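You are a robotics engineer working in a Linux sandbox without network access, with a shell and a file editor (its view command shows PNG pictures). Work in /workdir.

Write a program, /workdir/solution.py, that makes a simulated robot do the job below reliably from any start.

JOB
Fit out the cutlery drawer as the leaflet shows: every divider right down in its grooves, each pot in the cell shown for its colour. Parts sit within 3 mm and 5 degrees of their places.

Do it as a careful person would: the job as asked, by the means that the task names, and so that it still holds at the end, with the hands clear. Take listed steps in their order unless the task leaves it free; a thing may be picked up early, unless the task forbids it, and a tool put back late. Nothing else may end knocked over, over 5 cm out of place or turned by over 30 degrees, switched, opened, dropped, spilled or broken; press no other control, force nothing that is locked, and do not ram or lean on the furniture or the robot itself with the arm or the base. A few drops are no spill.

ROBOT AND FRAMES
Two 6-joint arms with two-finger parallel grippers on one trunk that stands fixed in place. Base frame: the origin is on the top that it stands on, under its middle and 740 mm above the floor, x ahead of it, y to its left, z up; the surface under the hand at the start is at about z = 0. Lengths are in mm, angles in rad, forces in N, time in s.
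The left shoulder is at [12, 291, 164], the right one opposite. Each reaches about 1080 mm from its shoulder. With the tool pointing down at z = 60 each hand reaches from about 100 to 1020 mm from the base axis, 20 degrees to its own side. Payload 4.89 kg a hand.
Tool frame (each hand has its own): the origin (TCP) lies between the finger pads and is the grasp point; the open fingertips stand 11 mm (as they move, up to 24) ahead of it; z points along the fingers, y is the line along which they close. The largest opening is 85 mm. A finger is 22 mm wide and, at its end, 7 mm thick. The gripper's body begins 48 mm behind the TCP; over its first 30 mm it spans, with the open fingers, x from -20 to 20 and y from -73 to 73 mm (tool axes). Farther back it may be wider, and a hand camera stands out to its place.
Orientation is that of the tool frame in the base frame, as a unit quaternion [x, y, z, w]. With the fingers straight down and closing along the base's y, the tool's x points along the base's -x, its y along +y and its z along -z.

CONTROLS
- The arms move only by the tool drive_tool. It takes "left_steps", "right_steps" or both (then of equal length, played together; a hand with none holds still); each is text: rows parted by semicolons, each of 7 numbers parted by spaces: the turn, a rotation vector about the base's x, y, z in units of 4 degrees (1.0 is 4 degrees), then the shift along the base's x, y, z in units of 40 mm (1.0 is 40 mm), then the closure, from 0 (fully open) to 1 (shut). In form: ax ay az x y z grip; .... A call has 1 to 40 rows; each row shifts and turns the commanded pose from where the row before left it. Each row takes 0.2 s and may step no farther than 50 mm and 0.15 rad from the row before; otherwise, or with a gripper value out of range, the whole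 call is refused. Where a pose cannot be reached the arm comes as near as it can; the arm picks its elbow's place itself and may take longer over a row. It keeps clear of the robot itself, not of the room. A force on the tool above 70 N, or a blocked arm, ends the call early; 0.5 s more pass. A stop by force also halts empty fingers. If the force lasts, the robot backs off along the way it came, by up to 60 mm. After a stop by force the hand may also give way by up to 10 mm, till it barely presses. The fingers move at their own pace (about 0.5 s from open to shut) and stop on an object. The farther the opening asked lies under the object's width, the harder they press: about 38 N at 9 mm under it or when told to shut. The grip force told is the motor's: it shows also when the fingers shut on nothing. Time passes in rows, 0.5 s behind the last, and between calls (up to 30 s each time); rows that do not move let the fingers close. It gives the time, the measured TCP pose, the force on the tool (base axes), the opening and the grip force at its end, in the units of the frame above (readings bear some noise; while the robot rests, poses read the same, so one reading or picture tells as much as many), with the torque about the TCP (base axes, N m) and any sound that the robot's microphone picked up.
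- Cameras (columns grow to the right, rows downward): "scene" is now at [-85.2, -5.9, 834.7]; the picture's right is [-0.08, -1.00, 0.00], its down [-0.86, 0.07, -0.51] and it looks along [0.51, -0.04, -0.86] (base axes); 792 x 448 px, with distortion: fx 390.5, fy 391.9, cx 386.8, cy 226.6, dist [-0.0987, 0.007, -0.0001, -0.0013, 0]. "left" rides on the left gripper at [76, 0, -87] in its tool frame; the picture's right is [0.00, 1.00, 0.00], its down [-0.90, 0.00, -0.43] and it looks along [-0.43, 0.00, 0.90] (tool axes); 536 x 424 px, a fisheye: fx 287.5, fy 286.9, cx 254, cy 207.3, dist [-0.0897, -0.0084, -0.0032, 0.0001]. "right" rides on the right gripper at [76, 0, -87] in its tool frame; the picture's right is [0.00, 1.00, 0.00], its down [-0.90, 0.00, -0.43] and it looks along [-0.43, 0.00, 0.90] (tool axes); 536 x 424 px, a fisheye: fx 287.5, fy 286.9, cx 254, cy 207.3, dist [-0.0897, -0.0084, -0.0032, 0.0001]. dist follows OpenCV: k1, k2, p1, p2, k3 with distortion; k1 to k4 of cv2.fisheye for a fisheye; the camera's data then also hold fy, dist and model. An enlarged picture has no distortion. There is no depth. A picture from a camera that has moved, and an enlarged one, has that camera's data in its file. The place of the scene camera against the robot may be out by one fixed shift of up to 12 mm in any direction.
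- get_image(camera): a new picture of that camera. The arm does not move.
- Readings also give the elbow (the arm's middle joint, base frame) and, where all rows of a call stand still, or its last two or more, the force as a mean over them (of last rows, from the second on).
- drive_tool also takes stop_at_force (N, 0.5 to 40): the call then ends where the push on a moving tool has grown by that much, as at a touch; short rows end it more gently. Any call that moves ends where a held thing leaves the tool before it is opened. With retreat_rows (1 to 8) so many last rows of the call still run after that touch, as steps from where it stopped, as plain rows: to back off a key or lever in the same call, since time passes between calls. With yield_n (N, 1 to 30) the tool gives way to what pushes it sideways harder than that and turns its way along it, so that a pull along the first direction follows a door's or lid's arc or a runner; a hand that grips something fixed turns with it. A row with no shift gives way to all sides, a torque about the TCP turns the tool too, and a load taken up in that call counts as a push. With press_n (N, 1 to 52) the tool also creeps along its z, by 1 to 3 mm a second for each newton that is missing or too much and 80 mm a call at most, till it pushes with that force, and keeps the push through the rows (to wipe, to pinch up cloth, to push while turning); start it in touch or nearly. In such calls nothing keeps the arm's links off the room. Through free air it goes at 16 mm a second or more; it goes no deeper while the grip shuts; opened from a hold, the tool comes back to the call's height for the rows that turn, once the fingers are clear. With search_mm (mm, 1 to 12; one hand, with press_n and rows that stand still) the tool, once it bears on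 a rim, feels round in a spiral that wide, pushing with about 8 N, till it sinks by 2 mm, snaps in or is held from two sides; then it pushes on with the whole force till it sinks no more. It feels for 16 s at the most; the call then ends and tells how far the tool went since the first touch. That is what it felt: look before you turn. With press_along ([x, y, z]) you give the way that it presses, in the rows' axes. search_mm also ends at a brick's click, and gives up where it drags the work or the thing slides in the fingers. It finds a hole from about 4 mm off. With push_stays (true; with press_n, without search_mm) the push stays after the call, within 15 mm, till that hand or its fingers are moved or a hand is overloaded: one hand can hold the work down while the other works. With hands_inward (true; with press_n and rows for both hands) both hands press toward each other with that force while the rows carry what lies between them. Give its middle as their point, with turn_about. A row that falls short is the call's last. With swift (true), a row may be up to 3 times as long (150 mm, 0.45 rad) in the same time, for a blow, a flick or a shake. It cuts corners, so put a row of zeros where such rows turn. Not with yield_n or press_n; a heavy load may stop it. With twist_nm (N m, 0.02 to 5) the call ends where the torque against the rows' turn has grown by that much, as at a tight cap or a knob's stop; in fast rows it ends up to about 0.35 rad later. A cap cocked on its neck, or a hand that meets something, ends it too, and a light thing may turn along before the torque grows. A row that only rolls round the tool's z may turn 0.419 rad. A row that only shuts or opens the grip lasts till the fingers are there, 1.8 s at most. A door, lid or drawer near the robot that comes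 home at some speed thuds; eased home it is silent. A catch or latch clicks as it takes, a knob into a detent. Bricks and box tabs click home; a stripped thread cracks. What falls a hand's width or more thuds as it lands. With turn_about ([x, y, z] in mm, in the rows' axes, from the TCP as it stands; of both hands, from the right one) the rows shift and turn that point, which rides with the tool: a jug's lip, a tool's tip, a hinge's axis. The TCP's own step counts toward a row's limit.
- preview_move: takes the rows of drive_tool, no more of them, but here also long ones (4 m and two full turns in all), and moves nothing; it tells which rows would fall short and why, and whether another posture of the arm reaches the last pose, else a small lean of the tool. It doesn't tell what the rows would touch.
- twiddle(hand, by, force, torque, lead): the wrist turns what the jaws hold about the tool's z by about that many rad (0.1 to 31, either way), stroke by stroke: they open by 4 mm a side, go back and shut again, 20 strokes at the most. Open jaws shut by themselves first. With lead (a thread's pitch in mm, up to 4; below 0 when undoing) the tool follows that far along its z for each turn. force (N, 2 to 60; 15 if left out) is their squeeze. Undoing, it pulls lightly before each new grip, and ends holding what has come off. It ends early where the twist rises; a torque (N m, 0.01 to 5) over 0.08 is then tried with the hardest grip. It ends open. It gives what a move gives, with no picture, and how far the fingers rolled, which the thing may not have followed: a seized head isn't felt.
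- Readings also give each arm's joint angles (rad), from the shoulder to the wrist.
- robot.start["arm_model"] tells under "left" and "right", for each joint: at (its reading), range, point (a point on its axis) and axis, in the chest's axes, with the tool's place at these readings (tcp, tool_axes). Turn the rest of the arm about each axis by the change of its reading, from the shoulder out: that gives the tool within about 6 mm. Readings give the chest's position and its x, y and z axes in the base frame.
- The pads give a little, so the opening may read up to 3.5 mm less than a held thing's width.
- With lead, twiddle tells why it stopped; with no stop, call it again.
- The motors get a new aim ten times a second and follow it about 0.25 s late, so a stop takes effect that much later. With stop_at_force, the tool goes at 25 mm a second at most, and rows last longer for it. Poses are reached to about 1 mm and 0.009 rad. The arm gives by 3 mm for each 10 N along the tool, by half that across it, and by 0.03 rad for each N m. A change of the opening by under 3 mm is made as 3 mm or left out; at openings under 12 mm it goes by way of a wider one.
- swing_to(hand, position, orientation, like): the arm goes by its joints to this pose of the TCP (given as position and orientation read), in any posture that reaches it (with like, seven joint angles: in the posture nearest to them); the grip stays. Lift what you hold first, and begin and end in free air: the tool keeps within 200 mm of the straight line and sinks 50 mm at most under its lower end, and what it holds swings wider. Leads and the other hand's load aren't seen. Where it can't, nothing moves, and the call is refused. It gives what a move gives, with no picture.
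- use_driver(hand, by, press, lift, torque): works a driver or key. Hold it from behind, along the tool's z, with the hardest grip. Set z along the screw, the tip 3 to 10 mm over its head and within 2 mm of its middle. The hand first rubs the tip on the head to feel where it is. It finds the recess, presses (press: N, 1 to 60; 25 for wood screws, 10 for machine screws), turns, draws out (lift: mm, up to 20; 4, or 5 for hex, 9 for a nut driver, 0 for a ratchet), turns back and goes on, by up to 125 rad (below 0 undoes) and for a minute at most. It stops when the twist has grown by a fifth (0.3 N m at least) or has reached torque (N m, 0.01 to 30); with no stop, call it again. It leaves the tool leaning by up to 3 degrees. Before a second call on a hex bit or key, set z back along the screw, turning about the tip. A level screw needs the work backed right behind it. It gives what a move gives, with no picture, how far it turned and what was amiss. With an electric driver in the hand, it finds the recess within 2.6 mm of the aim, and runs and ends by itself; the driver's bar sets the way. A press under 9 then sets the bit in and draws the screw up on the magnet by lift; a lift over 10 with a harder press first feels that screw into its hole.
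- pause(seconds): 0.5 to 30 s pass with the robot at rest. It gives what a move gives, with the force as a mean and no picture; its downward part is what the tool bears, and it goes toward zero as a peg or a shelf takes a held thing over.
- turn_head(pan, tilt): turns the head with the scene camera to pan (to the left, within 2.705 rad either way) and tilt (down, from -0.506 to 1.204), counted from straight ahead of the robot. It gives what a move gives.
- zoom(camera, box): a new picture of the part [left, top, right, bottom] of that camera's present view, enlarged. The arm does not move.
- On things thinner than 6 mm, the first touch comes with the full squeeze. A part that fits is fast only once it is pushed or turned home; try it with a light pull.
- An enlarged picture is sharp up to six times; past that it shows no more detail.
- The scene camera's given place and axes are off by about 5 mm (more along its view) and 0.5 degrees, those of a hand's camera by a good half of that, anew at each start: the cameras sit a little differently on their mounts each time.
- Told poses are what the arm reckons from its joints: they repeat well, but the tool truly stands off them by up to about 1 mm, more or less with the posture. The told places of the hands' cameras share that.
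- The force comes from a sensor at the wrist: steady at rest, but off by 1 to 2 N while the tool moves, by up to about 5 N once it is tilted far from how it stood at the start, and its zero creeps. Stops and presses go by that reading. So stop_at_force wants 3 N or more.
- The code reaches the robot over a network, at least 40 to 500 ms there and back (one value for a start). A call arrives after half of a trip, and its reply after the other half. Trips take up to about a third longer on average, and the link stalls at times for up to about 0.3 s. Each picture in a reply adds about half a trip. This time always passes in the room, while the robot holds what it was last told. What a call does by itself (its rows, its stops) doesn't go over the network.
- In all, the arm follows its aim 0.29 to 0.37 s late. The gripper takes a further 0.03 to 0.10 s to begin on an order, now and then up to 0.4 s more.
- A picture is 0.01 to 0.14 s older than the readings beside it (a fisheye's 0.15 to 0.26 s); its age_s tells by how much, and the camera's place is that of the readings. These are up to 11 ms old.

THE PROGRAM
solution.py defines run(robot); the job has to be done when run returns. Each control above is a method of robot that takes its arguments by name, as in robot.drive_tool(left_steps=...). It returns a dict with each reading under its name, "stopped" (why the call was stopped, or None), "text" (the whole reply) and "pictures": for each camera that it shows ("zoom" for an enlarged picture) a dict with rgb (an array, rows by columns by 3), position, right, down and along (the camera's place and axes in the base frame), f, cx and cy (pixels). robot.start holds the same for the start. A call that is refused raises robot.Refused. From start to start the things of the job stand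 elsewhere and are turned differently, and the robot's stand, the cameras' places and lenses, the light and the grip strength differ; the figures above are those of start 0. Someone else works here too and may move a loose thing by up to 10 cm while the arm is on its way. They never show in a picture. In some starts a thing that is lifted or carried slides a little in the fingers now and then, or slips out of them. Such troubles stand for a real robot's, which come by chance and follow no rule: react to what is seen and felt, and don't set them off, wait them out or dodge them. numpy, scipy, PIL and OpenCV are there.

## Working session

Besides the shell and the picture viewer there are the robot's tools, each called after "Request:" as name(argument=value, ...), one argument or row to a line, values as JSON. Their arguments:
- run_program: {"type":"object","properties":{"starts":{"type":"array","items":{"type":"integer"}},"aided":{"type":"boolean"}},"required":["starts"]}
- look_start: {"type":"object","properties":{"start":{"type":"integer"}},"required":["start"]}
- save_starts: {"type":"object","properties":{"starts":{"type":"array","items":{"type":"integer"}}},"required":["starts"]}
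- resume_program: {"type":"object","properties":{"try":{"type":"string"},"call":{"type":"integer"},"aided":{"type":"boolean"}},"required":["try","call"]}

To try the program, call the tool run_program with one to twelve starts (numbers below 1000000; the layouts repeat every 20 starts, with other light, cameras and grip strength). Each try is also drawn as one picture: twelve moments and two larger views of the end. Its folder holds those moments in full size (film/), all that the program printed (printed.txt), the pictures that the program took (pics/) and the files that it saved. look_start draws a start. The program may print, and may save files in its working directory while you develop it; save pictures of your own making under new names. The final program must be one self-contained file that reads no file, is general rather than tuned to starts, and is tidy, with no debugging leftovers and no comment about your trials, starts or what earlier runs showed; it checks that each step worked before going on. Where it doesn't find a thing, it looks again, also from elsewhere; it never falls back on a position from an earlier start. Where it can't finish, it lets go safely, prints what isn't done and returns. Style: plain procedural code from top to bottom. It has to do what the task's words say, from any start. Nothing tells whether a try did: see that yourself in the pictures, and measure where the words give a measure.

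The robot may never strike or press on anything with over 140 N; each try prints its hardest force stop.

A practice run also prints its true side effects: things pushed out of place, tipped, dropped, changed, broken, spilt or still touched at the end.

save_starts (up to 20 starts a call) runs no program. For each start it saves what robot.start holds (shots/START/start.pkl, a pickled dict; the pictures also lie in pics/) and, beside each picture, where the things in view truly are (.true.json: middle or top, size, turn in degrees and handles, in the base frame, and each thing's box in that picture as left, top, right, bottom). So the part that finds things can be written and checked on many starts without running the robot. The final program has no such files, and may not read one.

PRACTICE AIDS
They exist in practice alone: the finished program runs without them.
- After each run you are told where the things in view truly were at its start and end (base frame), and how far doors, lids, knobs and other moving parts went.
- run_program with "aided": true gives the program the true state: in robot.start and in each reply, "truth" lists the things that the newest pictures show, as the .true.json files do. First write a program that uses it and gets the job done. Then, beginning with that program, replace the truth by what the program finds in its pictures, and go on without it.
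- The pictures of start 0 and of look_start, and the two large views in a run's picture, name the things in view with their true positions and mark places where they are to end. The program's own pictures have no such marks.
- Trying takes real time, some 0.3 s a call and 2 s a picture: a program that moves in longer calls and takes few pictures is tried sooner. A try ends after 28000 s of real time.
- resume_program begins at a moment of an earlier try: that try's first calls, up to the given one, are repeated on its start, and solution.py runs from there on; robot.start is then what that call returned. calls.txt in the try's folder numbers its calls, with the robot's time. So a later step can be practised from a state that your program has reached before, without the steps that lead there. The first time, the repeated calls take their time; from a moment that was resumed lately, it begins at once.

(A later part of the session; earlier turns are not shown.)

```bash
cd /workdir && cat src/f_job.py
```

```text
# ---------------------------------------------------------------- choosing a grip

def seating_grips(kind):
    """Ways to hold a part for seating it: the tool's pose in the part's frame, the width held and a cost."""
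    length, width, height = SIZES[kind]
    ways = [(0, width, 0), (90, length, 0.5)] if "pot" in kind else [(0, width, 0)]
    shifts = {"cross divider": (-30, 30, -52, 52), "lengthwise divider": (0, -15, 15, 35, -62)}.get(kind, (0, -10, 10))
    depths = (20, 13) if "pot" in kind else (30, 22, 14, 7)
    leans = (0, -15, 15) if length > 100 else (0, -15, 15, -28, 28, -40, 40)
    return [{"kind": kind, "width": across,
             "cost": cost + abs(lean) / 8 + abs(shift) / 20 + (depths[0] - depth) / 8,
             "pose": frame((0, 0, height / 2 - depth), (0, 0, yaw)) @ frame((shift, 0, 0), (0, 180 + lean, 0))
             @ frame((0, 0, -fingertip(across)), (0, 0, roll))}
            for (yaw, across, cost), shift, depth, lean, roll in product(ways, shifts, depths, leans, (0, 180))]


def other_grips(part):
    """Ways to pick up a part by any two opposite faces; they cost more where the pads hold less."""
    kind = part["kind"]
    pad = np.array(list(product(np.linspace(-9, 9, 4), [0], np.arange(-29, 0, 2))))
    palm = np.array(list(product(range(-20, 21, 10), [0], [-48])))
    grips = []
    for turn in CUBE_TURNS:
        half = abs(turn[:3, :3].T) @ SIZES[kind] / 2
        if half[1] > 38 or (part["pose"] @ turn)[2, 2] > -0.3:
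            continue
        on_opening = ("pot" in kind) * abs(turn[:3, 1]) @ (0, 1, 4)
        shifts = np.linspace(-1, 1, 2 * int(half[0] / 12) + 1) * (half[0] - 9)
        depths = [depth for depth in (5, 8.5, 14, 22, 30) if depth < 2 * half[2]]
        for shift, depth, lean in product(shifts, depths, range(-45, 46, 15)):
            tip = frame((shift, 0, depth - half[2]), (0, lean, 0))
            held = apply(tip, pad)[(abs(apply(tip, pad)) < half).all(1)]
            slant = np.degrees(np.arccos(-(part["pose"] @ turn @ tip)[2, 2].clip(-1, 1)))
            if len(held) >= 8 and slant < 55 and not (abs(apply(tip, palm)) < half).all(1).any():
                lever = norm((part["pose"] @ turn)[:2, :3] @ held.mean(0))
                grips.append({"kind": kind, "width": 2 * half[1],
                              "cost": HANDOVER_COST + 24 / len(held) + (lever / 45) ** 2 + slant / 25 + on_opening,
                              "pose": turn @ tip @ frame((0, 0, -fingertip(2 * half[1])))})
    return grips


def around(part):
    """All known things but this part."""
    return fixtures() + [other for other in state.loose if other is not part]


def clearance(tool, openings, things, ground=BOARD_TOP):
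    """The least gap between the gripper, at a pose and at these openings, and the things or the ground."""
    boxes = np.vstack([gripper_boxes(opening) for opening in openings])
    points = np.vstack([apply(thing["pose"], MODELS[thing["kind"]]["middles"]) for thing in things])
    points = points[norm(points - tool[:3, 3], axis=1) < 150]
    corners = apply(tool, points_in(boxes))
    corners = corners[corners[:, 2] < 170]
    depths = [depth_inside(points, tool, boxes), ground - corners[:, 2], behind_leaflet(corners)]
    depths += [depth_inside(corners, thing["pose"], hull(thing["kind"])) for thing in things]
    return -np.concatenate(depths).max(initial=-30)


def cloth_share(part, tool, opening):
    """The share of the ground round the fingertips that cloth covers, which they might pinch with the part."""
    tips = apply(tool, [(0, side * opening / 2, fingertip(opening)) for side in (-1, 1)])
    gaps = norm((part["cloth"] - tips[:, None])[..., :2], axis=2)
    return np.exp(-(gaps / 20) ** 2).sum() * (4 / 20) ** 2 / np.pi


def pick_options(part):
    """The best grips that have room at a part, each with the opening to come with and a cost."""
    ground = min(BOARD_TOP, apply(part["pose"], points_in(hull(part["kind"])))[:, 2].min()) - 1
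    options = []
    for grip in sorted(seating_grips(part["kind"]) + other_grips(part), key=lambda grip: grip["cost"]):
        tool = part["pose"] @ grip["pose"]
        if tool[2, 2] > -0.55 or sum(option["cost"] < grip["cost"] for option in options) > 24:
            continue
        costs = {}
        for opening in np.minimum(85, grip["width"] + np.array([18, 10, 4])):
            gap = clearance(tool, (opening, grip["width"]), around(part), ground)
            if gap > 0:
                costs[opening] = (12 / (opening - grip["width"]) + max(0, 4 - gap) / 2
                                  + 15 * cloth_share(part, tool, opening))
            if gap > 4:
                break
        if costs:
            opening = min(costs, key=costs.get)
            failures = sum(norm((tool - failed["tool"])[:3, 3]) < 22 and abs(tool[:3, 1] @ failed["tool"][:3, 1]) > 0.9
                           for failed in state.failed)
            options.append({"part": part, "grip": grip, "tool": tool, "opening": opening,
                            "cost": grip["cost"] + costs[opening] + 3 * failures})
    return options


def seats(grip, place):
    """The poses in the drawer at which a part in this grip can be seated, each with the tool's pose."""
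    fall = POT_FALL * ("pot" in grip["kind"])
    for same in SYMMETRIES[grip["kind"]][:2]:
        tool = seated_at(place)["pose"] @ same @ grip["pose"]
        if tool[2, 2] < -0.7 and clearance(raised(tool, fall), [grip["width"] + 8], fixtures()) > 1:
            yield place["pose"] @ same, tool


def seat_target(hand, grip, place, way=()):
    """The pose in the drawer at which a hand, after that way, can seat a part in this grip; None if it can't."""
    start = split(hand, [tool_pose(hand), *way][-1])[5]
    for target, tool in sorted(seats(grip, place), key=lambda seat: abs(split(hand, seat[1])[5] - start)):
        if reachable(hand, *way, raised(tool, 80), tool):
            return target
    return None


def gripper_gap(*grips):
    """The least gap between two grippers at one part while they come, shut, open and go."""
    bodies = []
    for grip in grips:
        boxes = np.vstack([gripper_boxes(grip["width"] + play) for play in (0, 18)])
        bodies.append((grip["pose"], points_in(boxes, 4), boxes - [(0, 0, 120), (0, 0, 0)]))
    return -max(depth_inside(apply(pose, points), other, swept).max()
                for (pose, points, _), (other, _, swept) in permutations(bodies))


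def handover_plans(giver, grip, place):
    """Ways for the other hand to take over a part so as to seat it: both grips and the part's pose as they meet."""
    taker, pairs = other_hand(giver), []
    for same, second in product(SYMMETRIES[grip["kind"]], seating_grips(grip["kind"])):
        first = dict(grip, pose=same @ grip["pose"])
        angle = np.degrees(np.arccos(np.clip(first["pose"][:3, 2] @ second["pose"][:3, 2], -1, 1)))
        pairs += [(second["cost"] + max(0, angle - 100) / 20, first, second)] * int(angle > 55)
    roomy = ((first, second) for _, first, second in sorted(pairs, key=lambda pair: pair[0])
             if gripper_gap(first, second) > 6
             and any(abs(wrist_turn(taker, tool)) < 160 for _, tool in seats(second, place)))
    for turn, (first, second) in product(((0, -15, 0), (0, -15, 28), (0, -15, -28), (0, -45, 0)), islice(roomy, 6)):
        giving, taking = first["pose"][:3, 2], second["pose"][:3, 2]
        across, down = giving - taking, giving + taking - 0.05 * second["pose"][:3, 0]
        facing = Rotation.align_vectors([(0, SIDES[taker], 0), (0, 0, -1)], [across, down], (np.inf, 1))[0]
        meeting = frame(state.drawer["pose"][:3, 3] + (50, 0, 200), turn) @ frame(turn=facing.as_rotvec(degrees=True))
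        if max(abs(wrist_turn(giver, meeting @ first["pose"])), abs(wrist_turn(taker, meeting @ second["pose"]))) < 150:
            yield first, second, meeting


def choose_pick(parts, places):
    """The hand, the option and the place for the best way to get one of these parts seated; None if there is none."""
    options = [option for part in parts for option in pick_options(part)]
    for hand in hands_for(parts[0]["pose"][:3, 3]):
        use(hand)
        for option in sorted(options, key=lambda option: option["cost"] + abs(wrist_turn(hand, option["tool"])) / 300
                             + norm((option["part"]["pose"] - state.drawer["pose"])[:3, 3]) / 80
                             - 3 * option["part"]["merit"])[:30]:
            grip, tool = option["grip"], option["tool"]
            place = next(place for place in places if place["kind"] == grip["kind"])
            way = (approach(tool, 95), tool, at_height(tool, TRAVEL_HEIGHT))
            if reachable(hand, *way) and (seat_target(hand, grip, place, way) is not None
                                          or grip["cost"] > HANDOVER_COST and any(handover_plans(hand, grip, place))):
                note("grip", round(option["cost"], 1), hand, grip["width"], option["opening"], twist_of(inv(upright_tool((0, 0, 0), 0)) @ grip["pose"]), things=[option["part"]])
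                return hand, option, place
    return None


# ---------------------------------------------------------------- taking a part

def close_on(hand, tool, grip):
    """Bring the open fingers to a pose and shut them on a part there."""
    kind, opening = grip["kind"], opening_of(hand)
    if feel_to(hand, approach(tool, 50), 8, 10):
        feel_to(hand, tool, 5, 3)
    if norm((tool - tool_pose(hand))[:3, 3]) > 3.5:
        move(hand, approach(tool_pose(hand), 50))
        raise Mishap(f"the fingers met something beside a {kind}")
    set_opening(hand, grip["width"] - (4 if "pot" in kind else 10))
    if abs(opening_of(hand) - grip["width"]) > 2.5:
        note("width", opening_of(hand))
        set_opening(hand, opening)
        move(hand, approach(tool, 60))
        raise Mishap(f"the fingers did not close on a {kind}")


def take(hand, option):
    """Check from close by that a part is where it was seen, grip it and lift it."""
    part, grip = option["part"], option["grip"]
    kind, others, upness = part["kind"], around(part), abs(part["pose"][2, :3])
    state.astray = part["pose"][:3, 3]
    state.failed.append(option)
    state.loose = [other for other in state.loose if other is not part]
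    travel(hand, approach(option["tool"], 95))
    set_opening(hand, option["opening"])
    view = look(hand)
    guesses = [frame((x, y, 0)) @ part["pose"] for x, y in product(range(-6, 7, 2), repeat=2)]
    seen = best_fit([view], kind, guesses, (*(2 - 1.5 * upness), *(0.4 + 1.6 * upness)), 2, others, 2)
    note("close look", colour_match([view], seen, others), twist_of(inv(part["pose"]) @ seen["pose"]), things=[seen], views=[view])
    if seen["support"] < 0.45 or colour_match([view], seen, others) < 0.3:
        if len(failures_at(part["pose"])) == 1:
            raise Mishap(f"a {kind} is no longer where it was seen")
        seen = part  # found here anew, from three sides
    close_on(hand, seen["pose"] @ grip["pose"], grip)
    state.failed.pop()
    state.held[hand] = dict(grip, origin=seen["pose"])
    if not feel_to(hand, raised(tool_pose(hand), 25), 20):
        state.failed.append(option)
        release(hand)
        raise Mishap(f"a {kind} is stuck")
    state.astray = None


def release(hand):
    """Open the fingers a little, and draw them back along themselves."""
    grip = state.held.pop(hand)
    set_opening(hand, grip["width"] + 14)
    move(hand, approach(tool_pose(hand), 50), 15)


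def put_down(hand):
    """Set the held part down where it was taken, or else where the hand is."""
    grip = state.held[hand]
    with suppress(Mishap):
        use(hand)
        travel(hand, raised(grip["origin"] @ grip["pose"], 60))
    with suppress(Mishap):
        if hand in state.held:
            feel_to(hand, at_height(tool_pose(hand), 15))
            state.astray = tool_pose(hand)[:3, 3] if state.astray is None else state.astray
            release(hand)


def slid_poses(tool, grip):
    """Poses of a held part that has slid or swung between the pads, and how far a fit may stray from them."""
    pitches = np.arange(-4, 5) * 250 / SIZES[grip["kind"]][0]
    tools = np.array(variations(tool, range(-14, 15, 2), [0], range(-6, 17, 2), [0], pitches, [0]))
    across = abs(grip["pose"][:3, 1]) > 0.5
    return tools @ inv(grip["pose"]), np.r_[np.where(across, 0.3, 4), np.where(across, 3, 0.15)]


def hand_over(giver, place):
    """Pass the held part to the other hand, unless a close look calls for another plan; give who holds it."""
    kind, taker = place["kind"], other_hand(giver)
    for first, second, meeting in islice(handover_plans(giver, state.held[giver], place), 12):
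        if reachable(giver, meeting @ first["pose"]):
            travel(giver, meeting @ first["pose"])
            if reachable(taker, approach(meeting @ second["pose"], 110), meeting @ second["pose"]):
                break
    else:
        raise Mishap(f"a {kind} cannot be passed to the other hand")
    set_opening(taker, second["width"] + 18)
    travel(taker, approach(meeting @ second["pose"], 110))
    views = [look(giver), look(taker), zoom_on(apply(meeting, points_in(hull(kind))), 25)]
    guesses, spread = slid_poses(tool_pose(giver), first)
    seen = best_way_up(views, kind, guesses, spread + 1.5, [])
    note("meeting", twist_of(inv(meeting) @ seen["pose"]), twist_of(first["pose"]), twist_of(second["pose"]), things=[seen], views=views)
    if seen["support"] < 0.4:
        raise Mishap(f"the held {kind} could not be made out")
    origin = first["origin"] @ state.held[giver]["pose"] @ inv(tool_pose(giver)) @ seen["pose"]
    state.held[giver] = dict(first, pose=inv(seen["pose"]) @ tool_pose(giver), origin=origin)
    tool = seen["pose"] @ second["pose"]
    if norm(turn_of(inv(meeting) @ seen["pose"])) > 30 or gripper_gap(state.held[giver], second) < 3:
        use(giver)
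        return giver
    close_on(taker, tool, second)
    upright = frame(origin[:3, 3] * (1, 1, 0) + (0, 0, 45), (0, 0, turn_of(seated_at(place)["pose"])[2]))
    state.held[taker] = dict(second, origin=upright)
    release(giver)
    use(taker)
    note("handed", kind, views=[look("scene")])
    return taker


def shift_to_room(part):
    """The level shift that gives a part the most room round it; one that leans slides best along its prop."""
    def gaps(points):
        return np.min([-depth_inside(points, other["pose"], hull(other["kind"])) for other in around(part)], axis=0)

    def worth(shift):
        way = shift / norm(shift)
        gain = np.sqrt(gaps(above + shift).clip(0, 35)).mean() - np.sqrt(gaps(above).clip(0, 35)).mean()
        in_vain = sum(failed["way"] @ way > 0.3 for failed in failures_at(pose) if "way" in failed)
        return gain * (0.1 if is_aslant(part) and abs(way @ level) < 0.99 * norm(level) else 1) - 10 * in_vain

    pose = part["pose"]
    body = apply(pose, points_in(hull(part["kind"]) * 0.96, 7)) + (0, 0, 2)
    above = body * (1, 1, 0) + (0, 0, body[:, 2].max() + 20)
    level = pose[:3, abs(pose[2, :3]).argmin()] * (1, 1, 0)
    shifts = [apply(frame(turn=(0, 0, yaw)), length * level / norm(level))
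              for yaw, length in product(range(0, 360, 10), (15, 30, 45, 70, 100)) if length < 60 or yaw % 180 == 0]
    nearest = min(200, body[:, 0].min())  # closer to the trunk, the arms have too little room
    shifts = [shift for shift in shifts
              if behind_leaflet(body + shift).max() < 0 and body[:, 0].min() + shift[0] > nearest - 1
              and min(gaps(body + share * shift).min() for share in (0.3, 0.6, 1)) > min(0, gaps(body).min()) - 1.5]
    return max(shifts or [np.array([-15, 0, 0])], key=worth)


def nudge(part):
    """Slide a part that leaves the fingers no room: pushed from behind if there is room there, else by its top."""
    def room(tool):
        return min(clearance(frame(share * shift) @ tool, [0], around(part)) for share in (0, 0.5, 1))

    pose, size, shift = part["pose"], np.array(SIZES[part["kind"]]), shift_to_room(part)
    way, tip = shift / norm(shift), frame((0, 0, -fingertip(0)))
    yaws = np.degrees(np.arctan2(way[1], way[0])) + np.arange(0, 360, 45)
    body = apply(pose, points_in(hull(part["kind"]), 25))
    track = body[abs(np.cross(way, body - pose[:3, 3])[:, 2]) < 10]
    behind = track[track @ way < min(track @ way) + 8].mean(0) - 20 * way - (0, 0, 2)
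    left = np.cross((0, 0, 1), way)
    pushes = [frame(behind + aside * left, lean * way + rake * left) @ upright_tool((0, 0, 0), yaw) @ tip
              for aside, lean, rake, yaw in product((0, -8, 8), (0, -15, 15, -30, 30), (0, 25), yaws[::2])]
    up = abs(pose[2, :3]).argmax()
    spots = np.array(list(product((0, -1, 1), repeat=3))) * np.maximum(size / 4, 9)
    spots[:, up] = size[up] / 2 * np.sign(pose[2, up])
    drags = [upright_tool(top, yaw) @ tip for top, yaw in product(apply(pose, spots), yaws)]
    plans = [(tool, True) for tool in pushes if room(tool) > 2 and clearance(tool, [0], [part]) > 1]
    plans += [(tool, False) for tool in sorted(drags, key=lambda tool: -min(5, room(tool)))]
    hand = hands_for(pose[:3, 3])[0]
    use(hand)
    state.astray, state.loose = pose[:3, 3], [other for other in state.loose if other is not part]
    for tool, from_behind in plans:
        if reachable(hand, approach(tool, 70), tool, frame(shift) @ tool):
            note("nudge", shift, from_behind, room(tool), twist_of(tool @ inv(upright_tool((0, 0, 0), 0))), things=[part])
            state.failed.append({"part": part, "tool": tool, "way": way})
            set_opening(hand, 0)
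            travel(hand, approach(tool, 70))
            if from_behind and feel_to(hand, tool, 5, 3):
                feel_to(hand, frame(shift + 8 * way) @ tool, 8, 4)
            elif not from_behind and not feel_to(hand, raised(tool, -6), 5, 3):
                move(hand, frame(shift) @ tool_pose(hand), 3, press_n=7)
            move(hand, approach(tool_pose(hand), 70))
            return


# ---------------------------------------------------------------- fitting a part

def track_drawer(views, others):
    """Follow the drawer, which stands loose and may have been moved."""
    pose, others, shifts = state.drawer["pose"], fixtures()[1:] + others, range(-8, 9, 4)
    steps, spread = (shifts, shifts, [0], [0], [0], (-1.5, 0, 1.5)), (3, 3, 0.05, 0.01, 0.01, 1)
    seen = best_fit(views, "drawer", variations(pose, *steps), spread, 2.5, others, 1)
    if seen["support"] < 0.55:
        pose = sweep([*views, look("scene")], "drawer", pose @ frame(turn=(0, 0, -90)), 130, 4)[0][1]
        seen = best_fit(views, "drawer", variations(pose, *steps), spread, 2.5)
        note("drawer moved", things=[seen], views=views)
    if seen["support"] < 0.4:
        raise Mishap("the drawer could not be made out")
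    state.drawer["pose"] = level_pose(seen["pose"])


def align_on_fixtures(views, others):
    for view in views:
        refine([view], fixtures(), [(view, np.eye(4), (1, 1, 1, 0.1, 0.1, 0.1))], (2, 1.2), others)


def drawer_views(hand, part):
    """Views of a part in or over the drawer, each aligned on the drawer.

    The hand's own camera and the scene camera both look along a lengthwise divider, so the
    other hand's camera looks at that from the side.
    """
    views = [look(hand), zoom_on(apply(part["pose"], MODELS[part["kind"]]["middles"]), 35)]
    if part["kind"] == "lengthwise divider":
        other = other_hand(hand)
        station = frame((30, 290 * SIDES[other], 215), (-38 * SIDES[other], 0, 0)) @ upright_tool((0, 0, 0), 0)
        views.append(look_from(other, state.drawer["pose"] @ station))
    track_drawer(views, [part])
    align_on_fixtures(views, [part])
    return views


def measure_held(hand):
    """Where the held part hangs, as seen against the drawer."""
    grip, part = state.held[hand], held_part(hand)
    views = drawer_views(hand, part)
    note("drawer seen", [round(rated([view], state.drawer, fixtures()[1:] + [part])["support"], 2) for view in views], *[twist_of(v["pose"]) for v in views])
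    offset = eye_of(views[0]) @ inv(views[0]["pose"]) @ inv(eye_of(views[0]))
    tool = inv(offset) @ tool_pose(hand)
    seen = best_fit(views, part["kind"], *slid_poses(tool, grip), 2, fixtures())
    if "pot" in part["kind"]:
        rolls = variations(seen["pose"] @ grip["pose"], [0], (-1, 0, 1), [0], range(-6, 7, 2), (-2, 0, 2), [0])
        rolled = best_fit(views, part["kind"], np.array(rolls) @ inv(grip["pose"]), (2, 2, 3, 2, 2, 1), 2, fixtures())
        note("rolled", seen["support"], rolled["support"], twist_of(inv(seen["pose"]) @ rolled["pose"]))
        seen = rolled if rolled["support"] > seen["support"] + 0.04 else seen
    note("held", [round(rated([view], seen, fixtures())["support"], 2) for view in views], twist_of(inv(tool @ inv(grip["pose"])) @ seen["pose"]), things=[seen], views=views, hand=hand)
    if seen["support"] < 0.4:
        raise Mishap(f"the held {part['kind']} could not be made out")
    state.held[hand] = dict(grip, pose=inv(seen["pose"]) @ tool)
    return seen["pose"]


def insert(hand, target):
    """Lower the held part into the drawer; where it meets something, lift it, look and aim anew."""
    grip = state.held[hand]
    kind = grip["kind"]
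    travel(hand, raised(state.drawer["pose"] @ target, 95) @ grip["pose"])
    feel_to(hand, raised(tool_pose(hand), -17))
    for aside, force in ((0, 5), (0, 7), (0.6, 9), (-0.6, 9), (1.2, 9), (-1.2, 9), (0, 12)):
        hold = inv(measure_held(hand)) @ tool_pose(hand)
        seat = state.drawer["pose"] @ target @ frame((0, aside, 0)) @ hold
        rim = raised(seat, WALL_HEIGHT + 4)
        move(hand, at_height(rim, tool_pose(hand)[2, 3]))
        feel_to(hand, rim)
        settle(hand, rim, SIZES[kind][0] / 2)
        note("settled", twist_of(inv(rim) @ tool_pose(hand)))
        feel_to(hand, at_height(tool_pose(hand), seat[2, 3] - 4), force)
        short_by = tool_pose(hand)[2, 3] - seat[2, 3]
        note("lowered", round(short_by, 1), twist_of(inv(rim) @ at_height(tool_pose(hand), rim[2, 3])), state.reading[hand + "_contact_force"], state.reading[hand + "_wrist_torque"])
        if short_by < (POT_FALL if "pot" in kind else 3):
            return
        move(hand, at_height(tool_pose(hand), rim[2, 3] + 15), 10)
    state.astray = seat[:3, 3]
    raise Mishap(f"a {kind} does not go into its place")


# ---------------------------------------------------------------- checking

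def judge(views, place):
    """Whether the views show a part right down in a place, and the best fit of one at any height there."""
    kind, target = place["kind"], seated_at(place)["pose"]
    others = [state.drawer] + [seated_at(other) for other in state.places if other["filled"] and other is not place]
    pitches = np.arange(-3, 4) * 250 / SIZES[kind][0]
    seen = best_fit(views, kind, variations(target, [0], [0], range(0, 61, 2), [0], pitches, [0]),
                    (1.5, 1, 3, 1, 2, 1), 2, others, 4)
    down = best_fit(views, kind, variations(target, (-1, 0, 1), (-1, 0, 1), [0], [0], [0], [0]),
                    (1, 1, 0.2, 0.2, 0.05, 1), 1.2, others, 2)
    note("seated", "%.2f %.2f %.2f" % (down["support"], seen["support"], colour_match(views, down, others)), kind, twist_of(inv(target) @ seen["pose"]))
    return down["support"] > max(0.55, seen["support"] - 0.06) and colour_match(views, down, others) > 0.5, seen


def press_down(hand, place):
    """Press on the top of a part in its place; tell whether it is felt to be right down."""
    length, width, height = SIZES[place["kind"]]
    gaps = []
    for along in (-0.36, 0.36) if length > 100 else (0,):
        top, opening = seated_at(place)["pose"] @ frame((along * length, 0, height / 2)), max(0, width - 15)
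        tools = [top @ upright_tool((0, 0, fingertip(opening)), yaw) for yaw in (0, 180)]
        tool = min(tools, key=lambda tool: abs(split(hand, tool)[5] - heading(hand, tool)))
        travel(hand, raised(tool, 70))
        set_opening(hand, opening)
        feel_to(hand, raised(tool, -7), 12)
        gaps.append(tool_pose(hand)[2, 3] - tool[2, 3])
        move(hand, raised(tool, 70))
    note("pressed", np.round(gaps, 1))
    return -4.5 < min(gaps) and max(gaps) < 1.5


def confirm(hand, place):
    """Check that a part sits in its place, by sight and in doubt by touch."""
    state.astray = seated_at(place)["pose"][:3, 3]
    travel(hand, upright_tool(state.astray + (0, 0, 145), split(hand, tool_pose(hand))[5]))
    views = drawer_views(hand, seated_at(place))
    is_down, seen = judge(views, place)
    note("inspect", twist_of(inv(seated_at(place)["pose"]) @ seen["pose"]), things=[seen], views=views)
    if not is_down and not (seen["support"] > 0.5 and press_down(hand, place)):
        raise Mishap(f"a {place['kind']} does not sit in its place")
    place["filled"], state.astray = True, None


def check_all(hand):
    """Look over the whole drawer once more, and check again each part that is in doubt."""
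    use(hand)
    set_opening(hand, 85)
    views = [look_from(hand, state.drawer["pose"] @ upright_tool(position, yaw)) for position, yaw in STATIONS]
    track_drawer(views, [])
    align_on_fixtures(views, [])
    note("final", views=views)
    for place in [place for place in state.places if not judge(views, place)[0]]:
        place["filled"] = False
        confirm(hand, place)


# ---------------------------------------------------------------- the job

def in_the_way(part):
    """Whether a loose part lies in or on the drawer, or aslant on something else."""
    corners = apply(inv(state.drawer["pose"]) @ part["pose"], points_in(hull(part["kind"]), 5))
    return (abs(corners[:, :2]) < (125, 155)).all(1).any() or is_aslant(part)


def fill_one(places):
    """Take one part to one of these places."""
    wanted = sorted({place["kind"] for place in places})
    if state.astray is not None or not best_merit(state.loose, wanted):
        find_loose(wanted)
    parts = [part for part in state.loose if part["kind"] in wanted]
    parts = [part for part in parts if in_the_way(part)] or parts
    choice = choose_pick(parts, places)
    if not choice:
        nudge(parts[0])
        raise Mishap(f"a {parts[0]['kind']} left the fingers no room")
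    hand, option, place = choice
    take(hand, option)
    for _ in range(4):
        target = seat_target(hand, state.held[hand], place)
        if target is not None:
            insert(hand, target)
            release(hand)
            confirm(hand, place)
            return
        hand = hand_over(hand, place)
    raise Mishap(f"a {place['kind']} could not be turned upright")


def get_ready():
    """Find the drawer, read the leaflet and correct the cameras' places."""
    for hand in SIDES:
        park(hand)
    find_drawer()
    calibrate_scene()
    state.places = read_leaflet()
    for hand in ("right", "left"):
        use(hand)
        calibrate_hand(hand)
    park("left")
    calibrate_scene()


def fit_out():
    """Fill the places in the order of the leaflet's steps, starting afresh after each mishap."""
    mishaps = 0
    while mishaps < 12:
        try:
            empty = [place for place in state.places if not place["filled"]]
            if not empty:
                check_all(state.hand)
                return
            fill_one([place for place in empty if place["step"] == empty[0]["step"]])
            mishaps = 0
        except (Mishap, state.robot.Refused) as mishap:
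            print(f"Trying again: {mishap}.")
            note("mishap", mishap, views=[look("scene")])
            mishaps += 1
            for hand in list(state.held):
                put_down(hand)
    raise Unfinished("too many attempts failed in a row")


def run(robot):
    vars(state).update(robot=robot, reading=robot.start, closure=dict.fromkeys(SIDES, 0), hand="left",
                       held={}, places=[], loose=[], failed=[], astray=None,
                       mounts={camera: {"pose": np.eye(4), "white": np.ones(3)} for camera in ("scene", *SIDES)})
    try:
        get_ready()
        fit_out()
        print("The drawer is fitted out.")
    except (Mishap, Unfinished, robot.Refused) as reason:
        missing = [place["kind"] for place in state.places if not place["filled"]]
        print(f"Not done: {reason}. Still to fit: {', '.join(missing) or 'not known'}.")
    for hand in SIDES:
        with suppress(Mishap, robot.Refused):
            park(hand)
```

```bash
cd /workdir && cat src/e_parts.py src/e_parts2.py; cat t31.py; cat final.sh build.sh; ls runs | tail -30
```

```text
# ---------------------------------------------------------------- finding parts

def colour_match(views, thing, others):
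    """How much of a part's sides shows in its own colour."""
    sides = [(x, y, z) for x, y, z in product(np.linspace(-0.42, 0.42, 7), (-0.35, 0, 0.35), (-0.2, 0.1, 0.4))
             if y or abs(x) > 0.4]
    points = apply(thing["pose"], np.array(sides) * SIZES[thing["kind"]])
    likeness = [0.5]
    for view in views:
        colours = sample(view, project(view, points[None]))[0] / view["mount"]["white"]
        likeness.extend(colour_likeness(colours, MODELS[thing["kind"]]["colour"])[in_sight(view, points, others)])
    return np.mean(likeness)


def merit_of(views, fit, others):
    support = min(fit["support"], fit["weakest"] + (0.35 if "pot" in fit["kind"] else 0.2))
    return support * min(1, colour_match(views, fit, others) / 0.7)


def fit_near(views, kind, pose, others):
    """Fit a part that rests roughly at a pose."""
    if "pot" in kind:
        top, shifts, tilts = frame((0, 0, 27)), (-3, 0, 3), (-16, -8, 0, 8, 16)
        trials = [(np.array(variations(pose @ top, shifts, shifts, (-7, 0, 7), tilt, tilt, (-5, 0, 5))) @ inv(top),
                   (5, 5, 5, doubt, doubt, 5), cost) for tilt, doubt, cost in (([0], 0.3, 0), (tilts, 5, 0.03))]
    else:
        slides = np.arange(-0.25, 0.25, 2 / SIZES[kind][0]) * SIZES[kind][0]
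        trials = [(variations(pose, slides, range(-12, 13, 2), [0], [0], [0], [0]), (5, 5, 0.5, 0.3, 0.1, 3), 0)]
    fits = []
    for guesses, spread, cost in trials:
        fit = best_fit(views, kind, guesses, spread, 2.2, others, 2 if "pot" in kind else 4)
        fits.append(dict(fit, merit=merit_of(views, fit, others) - cost))
    return max(fits, key=lambda fit: fit["merit"])


def search_standing(views, kind, centre, radius, others):
    """Fits of parts of a kind that stand upright near a centre, on the board or, if pots, also beside it."""
    size, pot = np.array(SIZES[kind]), "pot" in kind
    rest = frame((*centre[:2], size[2] / 2 + (7 if pot else BOARD_TOP)))
    fits = []
    for posture in [rest @ half_turn for half_turn in HALF_TURNS[:2 if len(SYMMETRIES[kind]) == 1 else 1]]:
        peaks = sweep(views, kind, posture, radius, 3 if pot else 2)
        tried, taken = [], list(others)
        for score, pose in peaks:
            if score < 0.25 * peaks[0][0] or len(tried) == 7:
                break
            if (all(abs(apply(inv(other), pose[:3, 3]) / (size + 20)).max() > 0.2 for other in tried)
                    and not any(overlap({"kind": kind, "pose": pose}, other, 3) for other in taken)):
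                tried.append(pose)
                fits.append(fit_near(views, kind, pose, others))
                taken += [fits[-1]] * int(fits[-1]["merit"] > 0.52)
    return fits


def overlap(thing, other, gap=0):
    """Whether the core of a part lies in another thing, or within a gap of it."""
    core = np.array(list(product(np.linspace(-0.4, 0.4, 25), (-0.3, 0, 0.3), (-0.3, 0, 0.3)))) * SIZES[thing["kind"]]
    return depth_inside(apply(thing["pose"], core), other["pose"], hull(other["kind"])).max() > -gap


def keep_best(fits):
    kept = []
    for fit in sorted(fits, key=lambda fit: (fit["merit"] < LIKELY, -fit["evidence"])):
        if not any(overlap(fit, other, -1.5) for other in kept):
            kept.append(fit)
    return kept


def picture_lines(view, centre, radius):
    """Straight edges that a view shows round a centre, as pairs of rays from the camera to their ends."""
    axis = np.arange(-radius, radius)
    pixels = project(view, np.stack([*np.meshgrid(axis, axis), np.zeros((len(axis),) * 2)], -1) + centre)
    image = 110 * np.log(sample(view, pixels) / 28 + 1) * in_picture(view, pixels)[..., None]
    detector = cv2.createLineSegmentDetector(quant=1.2)
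    found = [detector.detect(image[..., colour].astype(np.uint8))[0] for colour in (0, 2)]
    ends = np.vstack([lines.reshape(-1, 2, 2) for lines in found if lines is not None] + [np.zeros((0, 2, 2))])
    ends = ends[norm(ends[:, 0] - ends[:, 1], axis=1) > 18]
    return np.pad(ends - radius, ((0, 0), (0, 0), (0, 1))) + centre - eye_of(view)[:3, 3]


def space_lines(views, centre, radius):
    """Straight edges in space near a centre, found where the lines of two views cut; the clearest first."""
    sights = [(eye_of(view)[:3, 3], picture_lines(view, np.r_[centre[:2], 50], radius + 60)) for view in views]
    lines = []
    for (eye, rays), (other_eye, other_rays) in permutations(sights, 2):
        normals = np.cross(other_rays[:, 0], other_rays[:, 1])
        reach = (normals @ (other_eye - eye))[:, None] / (np.einsum("iek,jk->ije", rays, normals) + 1e-9)
        ends = (eye + reach[..., None] * rays[:, None]).reshape(-1, 2, 3)
        lines.append(ends[((ends[..., 2] > -3) & (ends[..., 2] < 140)).all(1)])
    lines = np.vstack(lines)
    ways = lines[:, 1:] - lines[:, :1]
    middles = lines[:, :1] + ways * np.linspace(0.1, 0.9, 6)[:, None]
    matches = np.sort([edge_match(view, middles, ways / 12, 0.7).mean(1) for view in views], axis=0)
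    return lines, matches[-3] + 0.5 * matches.mean(0)


def poses_on_line(kind, line):
    """Poses in which a part has one of its outer edges along a line."""
    way, size = line[1] - line[0], np.array(SIZES[kind])
    along = frame(line.mean(0))
    along[:3, :3] = Rotation.align_vectors([way], [(1, 0, 0)])[0].as_matrix()
    rolls = along @ ROLLS
    poses = {}
    for turn in CUBE_TURNS:
        length, width, height = np.round(abs(turn[:3, :3]) @ size)
        if length > max(norm(way) - 4, size[0] / 2):
            slides = np.linspace(-0.5, 0.5, 3 if length < 100 else 7) * (length - norm(way))
            poses[length, width] = [rolls @ frame((slide, width / 2, height / 2)) @ turn for slide in slides]
    return np.reshape(list(poses.values()), (-1, 4, 4))


def best_way_up(views, kind, guesses, spread, others):
    """The best fit among the ways in which a part can fill the same box."""
    size, turns = np.array(SIZES[kind]), []
    for turn in CUBE_TURNS:
        known = any(np.allclose(turn @ same, other) for same in SYMMETRIES[kind] for other in turns)
        turns += [turn] * (np.allclose(abs(turn[:3, :3]) @ size, size) and not known)
    fits = [best_fit(views, kind, np.array(guesses) @ turn, spread, 2.2, others, 2) for turn in turns]
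    return max(fits, key=lambda fit: fit["evidence"])


def plausibility(views, kind, poses, others):
    """How well the views' edges and colours agree with a part at each of these poses; -inf where none can be."""
    model, match = MODELS[kind], np.full(len(poses), -np.inf)
    inner = apply_each(poses, 0.6 * points_in(hull(kind)))
    tint = np.mean([colour_seen(view, project(view, inner), model["colour"]).mean(1) for view in views], axis=0)
    keep = np.flatnonzero(tint > 0.5)
    for other in others:
        depths = depth_inside(inner[keep].reshape(-1, 3), other["pose"], hull(other["kind"]))
        keep = keep[depths.reshape(-1, 8).max(1) < 1]
    pieces = np.s_[::len(model["middles"]) // 60 + 1]
    middles = apply_each(poses[keep], model["middles"][pieces])
    halves = model["halves"][pieces] @ poses[keep, :3, :3].transpose(0, 2, 1)
    edges = sum(edge_match(view, middles, halves, 1.2) @ model["weights"][pieces] for view in views)
    match[keep] = edges * tint[keep] ** 2
    return match


def search_fallen(views, kind, centre, radius, others):
    """Fits of parts of a kind that lie any way up near a centre."""
    size = np.array(SIZES[kind])
    lines, clearness = space_lines(views, centre, radius)
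    lengths = norm(lines[:, 1] - lines[:, 0], axis=1)
    clearness[(lengths < size[0] / 6) | (lengths > size[0] + 4) | (behind_leaflet(lines.mean(1)) > 0)] = -np.inf
    chosen = best_apart(clearness, np.stack([lines.mean(1), abs(lines[:, 1] - lines[:, 0]) / 2], 1), 2.5, 250)
    poses = np.vstack([poses_on_line(kind, line) for line in lines[chosen]] + [np.zeros((0, 4, 4))])
    lowest = apply_each(poses, points_in(hull(kind)))[..., 2].min(1)
    poses = poses[(lowest > -4) & (lowest < 90) & (norm(poses[:, :2, 3] - centre[:2], axis=1) < radius)]
    if not len(poses):
        return []
    batches = np.array_split(poses, len(poses) // 4000 + 1)
    match = np.concatenate([plausibility(views, kind, batch, others) for batch in batches])
    outline = np.concatenate([poses[:, None, :3, 3], abs(poses[:, None, :3, :3]) @ size / 2], 1)
    fits, spread, slides = [], (5, 5, 5, 6, 6, 6), np.arange(-0.2, 0.2, 3 / size[0]) * size[0]
    for index in best_apart(match, outline, 6, 200):
        rivals = [fit["merit"] for fit in fits if overlap(fit, {"kind": kind, "pose": poses[index]})]
        if len(fits) < 36 and len(rivals) < 9 and max(rivals, default=0) < 0.7:
            guesses = variations(poses[index], slides, [0], [0], [0], [0], [0])
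            fit = best_fit(views, kind, guesses, spread, 2.2, others, 1)
            fits.append(dict(fit, merit=merit_of(views, fit, others)))
    polished = []
    for fit in keep_best(fits)[:4]:
        guesses = variations(fit["pose"], slides, (-3, 0, 3), (-3, 0, 3), (-8, 0, 8), [0], [0])
        best = best_way_up(views, kind, guesses, spread, others)
        polished.append(dict(best, merit=merit_of(views, best, others)))
    return polished


def cloth_near(views, centre, things):
    """The points of a 4 mm grid on the top where cloth lies: they show orange in each view that sees them."""
    points = np.r_[centre[:2], 0] + list(product(range(-280, 281, 4), range(-280, 281, 4), [15]))
    seen = np.array([in_sight(view, points, things) for view in views])
    orange = np.array([colour_seen(view, project(view, points), "orange") > 0.5 for view in views])
    return points[seen.any(0) & (orange | ~seen).all(0)]


def hands_for(point):
    """Both hands, first the one on whose side of the drawer a point lies."""
    return sorted(SIDES, key=lambda hand: SIDES[hand] * (state.drawer["pose"][1, 3] - point[1]))


def best_merit(fits, kinds):
    return max((fit["merit"] for fit in fits if fit["kind"] in kinds), default=0)


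def is_aslant(part):
    return abs(part["pose"][2, :3]).max() < 0.98


def failures_at(pose):
    """The attempts that failed on a part that lay at this spot."""
    return [failed for failed in state.failed if norm((failed["part"]["pose"] - pose)[:3, 3]) < 12]


def survey(centre, kinds, wanted, thorough):
    """Look at a spot from three sides, and fit the parts of these kinds that stand there.

    In a thorough look, or where no wanted part stands, wanted parts are also sought lying any way up.
    """
    hand = hands_for(centre)[0]
    use(hand)
    set_opening(hand, 85)
    yaws = (-115, 0, 115) if split(hand, tool_pose(hand))[5] < 0 else (115, 0, -115)
    views = [look_from(hand, frame((*centre[:2], 0), (0, 0, yaw)) @ upright_tool((-25, 0, 240), 0)) for yaw in yaws]
    with suppress(Mishap):
        track_drawer(views, [])
    explain(views, fixtures())
    fits = [fit for kind in kinds for fit in search_standing(views, kind, centre, 200, fixtures())]
    if thorough or best_merit(fits, wanted) < SURE:
        park(hand)
        views.append(zoom_on(np.r_[centre[:2], 0] + list(product((-200, 200), (-200, 200), (0, 80)))))
        known = fixtures() + [fit for fit in keep_best(fits) if fit["merit"] > CERTAIN]
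        explain(views, known)
        fits += [fit for kind in wanted for fit in search_fallen(views, kind, centre, 190, known)]
    cloth = cloth_near(views[:3], centre, fixtures() + [fit for fit in keep_best(fits) if fit["merit"] > DOUBTFUL])
    for fit in fits:
        alike = [fit["pose"] @ same for same in SYMMETRIES[fit["kind"]]]
        fit["pose"] = max(alike, key=lambda pose: round(pose[2, 2], 3))
        fit["cloth"] = cloth
        fit["merit"] -= 0.05 * len(failures_at(fit["pose"])) * (fit["merit"] < CERTAIN)
    note("survey", centre, thorough, things=keep_best(fits), views=views)
    return fits


def find_loose(wanted):
    """Search for parts of the wanted kinds: where one went astray, beside the drawer, then all round it."""
    missing = [place["kind"] for place in state.places if not place["filled"]]
    is_long = SIZES[wanted[0]][0] > 100
    kinds = [kind for kind in SIZES if kind in missing and (SIZES[kind][0] > 100) == is_long]
    side = 1 if is_long else -1
    zones = [(-10, 285 * side), (80, 400 * side), (0, 0), (-200, 250 * side), (-10, -285 * side), (-200, -250 * side)]
    spots = [(state.astray, True)] * (state.astray is not None)
    spots += [(apply(state.drawer["pose"], (x, y, 0)), False) for x, y in zones]
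    fits = state.loose
    for centre, thorough in spots:
        fits = keep_best(fits + survey(centre, kinds, wanted, thorough))
        if best_merit(fits, wanted) >= SURE:
            break
    state.loose, state.astray = [], None
    least = np.clip(best_merit(fits, wanted), DOUBTFUL, LIKELY)
    for fit in fits:
        if fit["merit"] >= least and fit["kind"] in missing:
            missing.remove(fit["kind"])
            state.loose.append(fit)
    if not best_merit(state.loose, wanted):
        raise Mishap(f"no {' or '.join(wanted)} was found")
from dev import *
import json
from PIL import Image
ims=[]
for run in ('022_start6','021_start46','036_start16','036_start12','036_start15','036_start17','036_start14','022_start2','022_start7'):
    N=notes(run)
    for n in [n for n in N if n['tag']=='survey'][:1]+[n for n in N if n['tag']=='survey' and any('pot' in t['kind'] for t in n['things'])][:1]:
        V=open_note(n)[:3]; things=[t for t in n['things'] if t['merit']>0.43]; state.failed=[]
        centre=np.mean([v['told'][:3,3] for v in V],0)
        cloth=cloth_near(V,centre,fixtures()+things)
        state.loose=[t for t in things if t['merit']>0.5]; out=[]
        for t in state.loose:
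            t['cloth']=cloth
            O=sorted(pick_options(t),key=lambda o:o['cost'])
            if not O: continue
            o=O[0]; out.append('%s %.2f'%(t['kind'][0],cloth_share(t,o['tool'],o['opening'])))
            t['cloth']=cloth[:0]; old=min(pick_options(t),key=lambda o:o['cost']); t['cloth']=cloth
            if cloth_share(t,old['tool'],old['opening'])>0.04:
                print('   ',t['kind'],t['pose'][:3,3].round(),[(round(q['cost'],1),q['grip']['width'],q['opening'],round(cloth_share(t,q['tool'],q['opening']),2),(q['tool']-t['pose'])[:3,3].round().tolist()) for q in (old,O[0])])
                if run[-1]=='6' and 'green' in t['kind'] and '16' not in run:
                    p=json.load(open('runs/041_start126/pics/353_right.json')); p['rgb']=np.array(Image.open('runs/041_start126/pics/353_right.png').convert('RGB'))
                    fresh(); state.reading={h+k:v for h in SIDES for k,v in (('_position',[0,0,900]),('_orientation',[0,1,0,0]),('_width',85))}
                    v=make_view('right',p); im=draw(v,[t],4)
                    for q,c in ((old,(255,0,255)),(o,(255,255,0))):
                        for s in (-1,1):
                            h=q['opening']/2; P=apply(q['tool'],[(x,s*y,fingertip(q['opening'])) for x,y in ((-11,q['grip']['width']/2),(11,q['grip']['width']/2),(11,h+7),(-11,h+7))])
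                            cv2.polylines(im,[np.round(project(v,P)*4+1.5).astype(np.int32)],True,c,2)
                    ims.append(im[400:1150,700:1500])
        print(run,out)
cv2.imwrite('v/a.png',np.hstack(ims))
#!/bin/bash
cd /workdir; cat src/[a-y]_*.py | grep -v '^ *note(' > solution.py; python -c "import ast;ast.parse(open('solution.py').read())"; grep -n "note" solution.py; wc -l solution.py; awk 'length>120' solution.py | wc -l
#!/bin/bash
cd /workdir; cat src/[a-y]_*.py wrap.py $1 > solution.py; python -c "import ast;ast.parse(open('solution.py').read())"; wc -l solution.py
036_start11
036_start12
036_start13
036_start14
036_start15
036_start16
036_start17
037_start11
038_start13
039_start13
040_start110
040_start111
040_start112
040_start113
040_start114
040_start115
040_start116
040_start117
040_start118
040_start119
041_start120
041_start121
041_start122
041_start123
041_start124
041_start125
041_start126
041_start127
041_start128
041_start129
```

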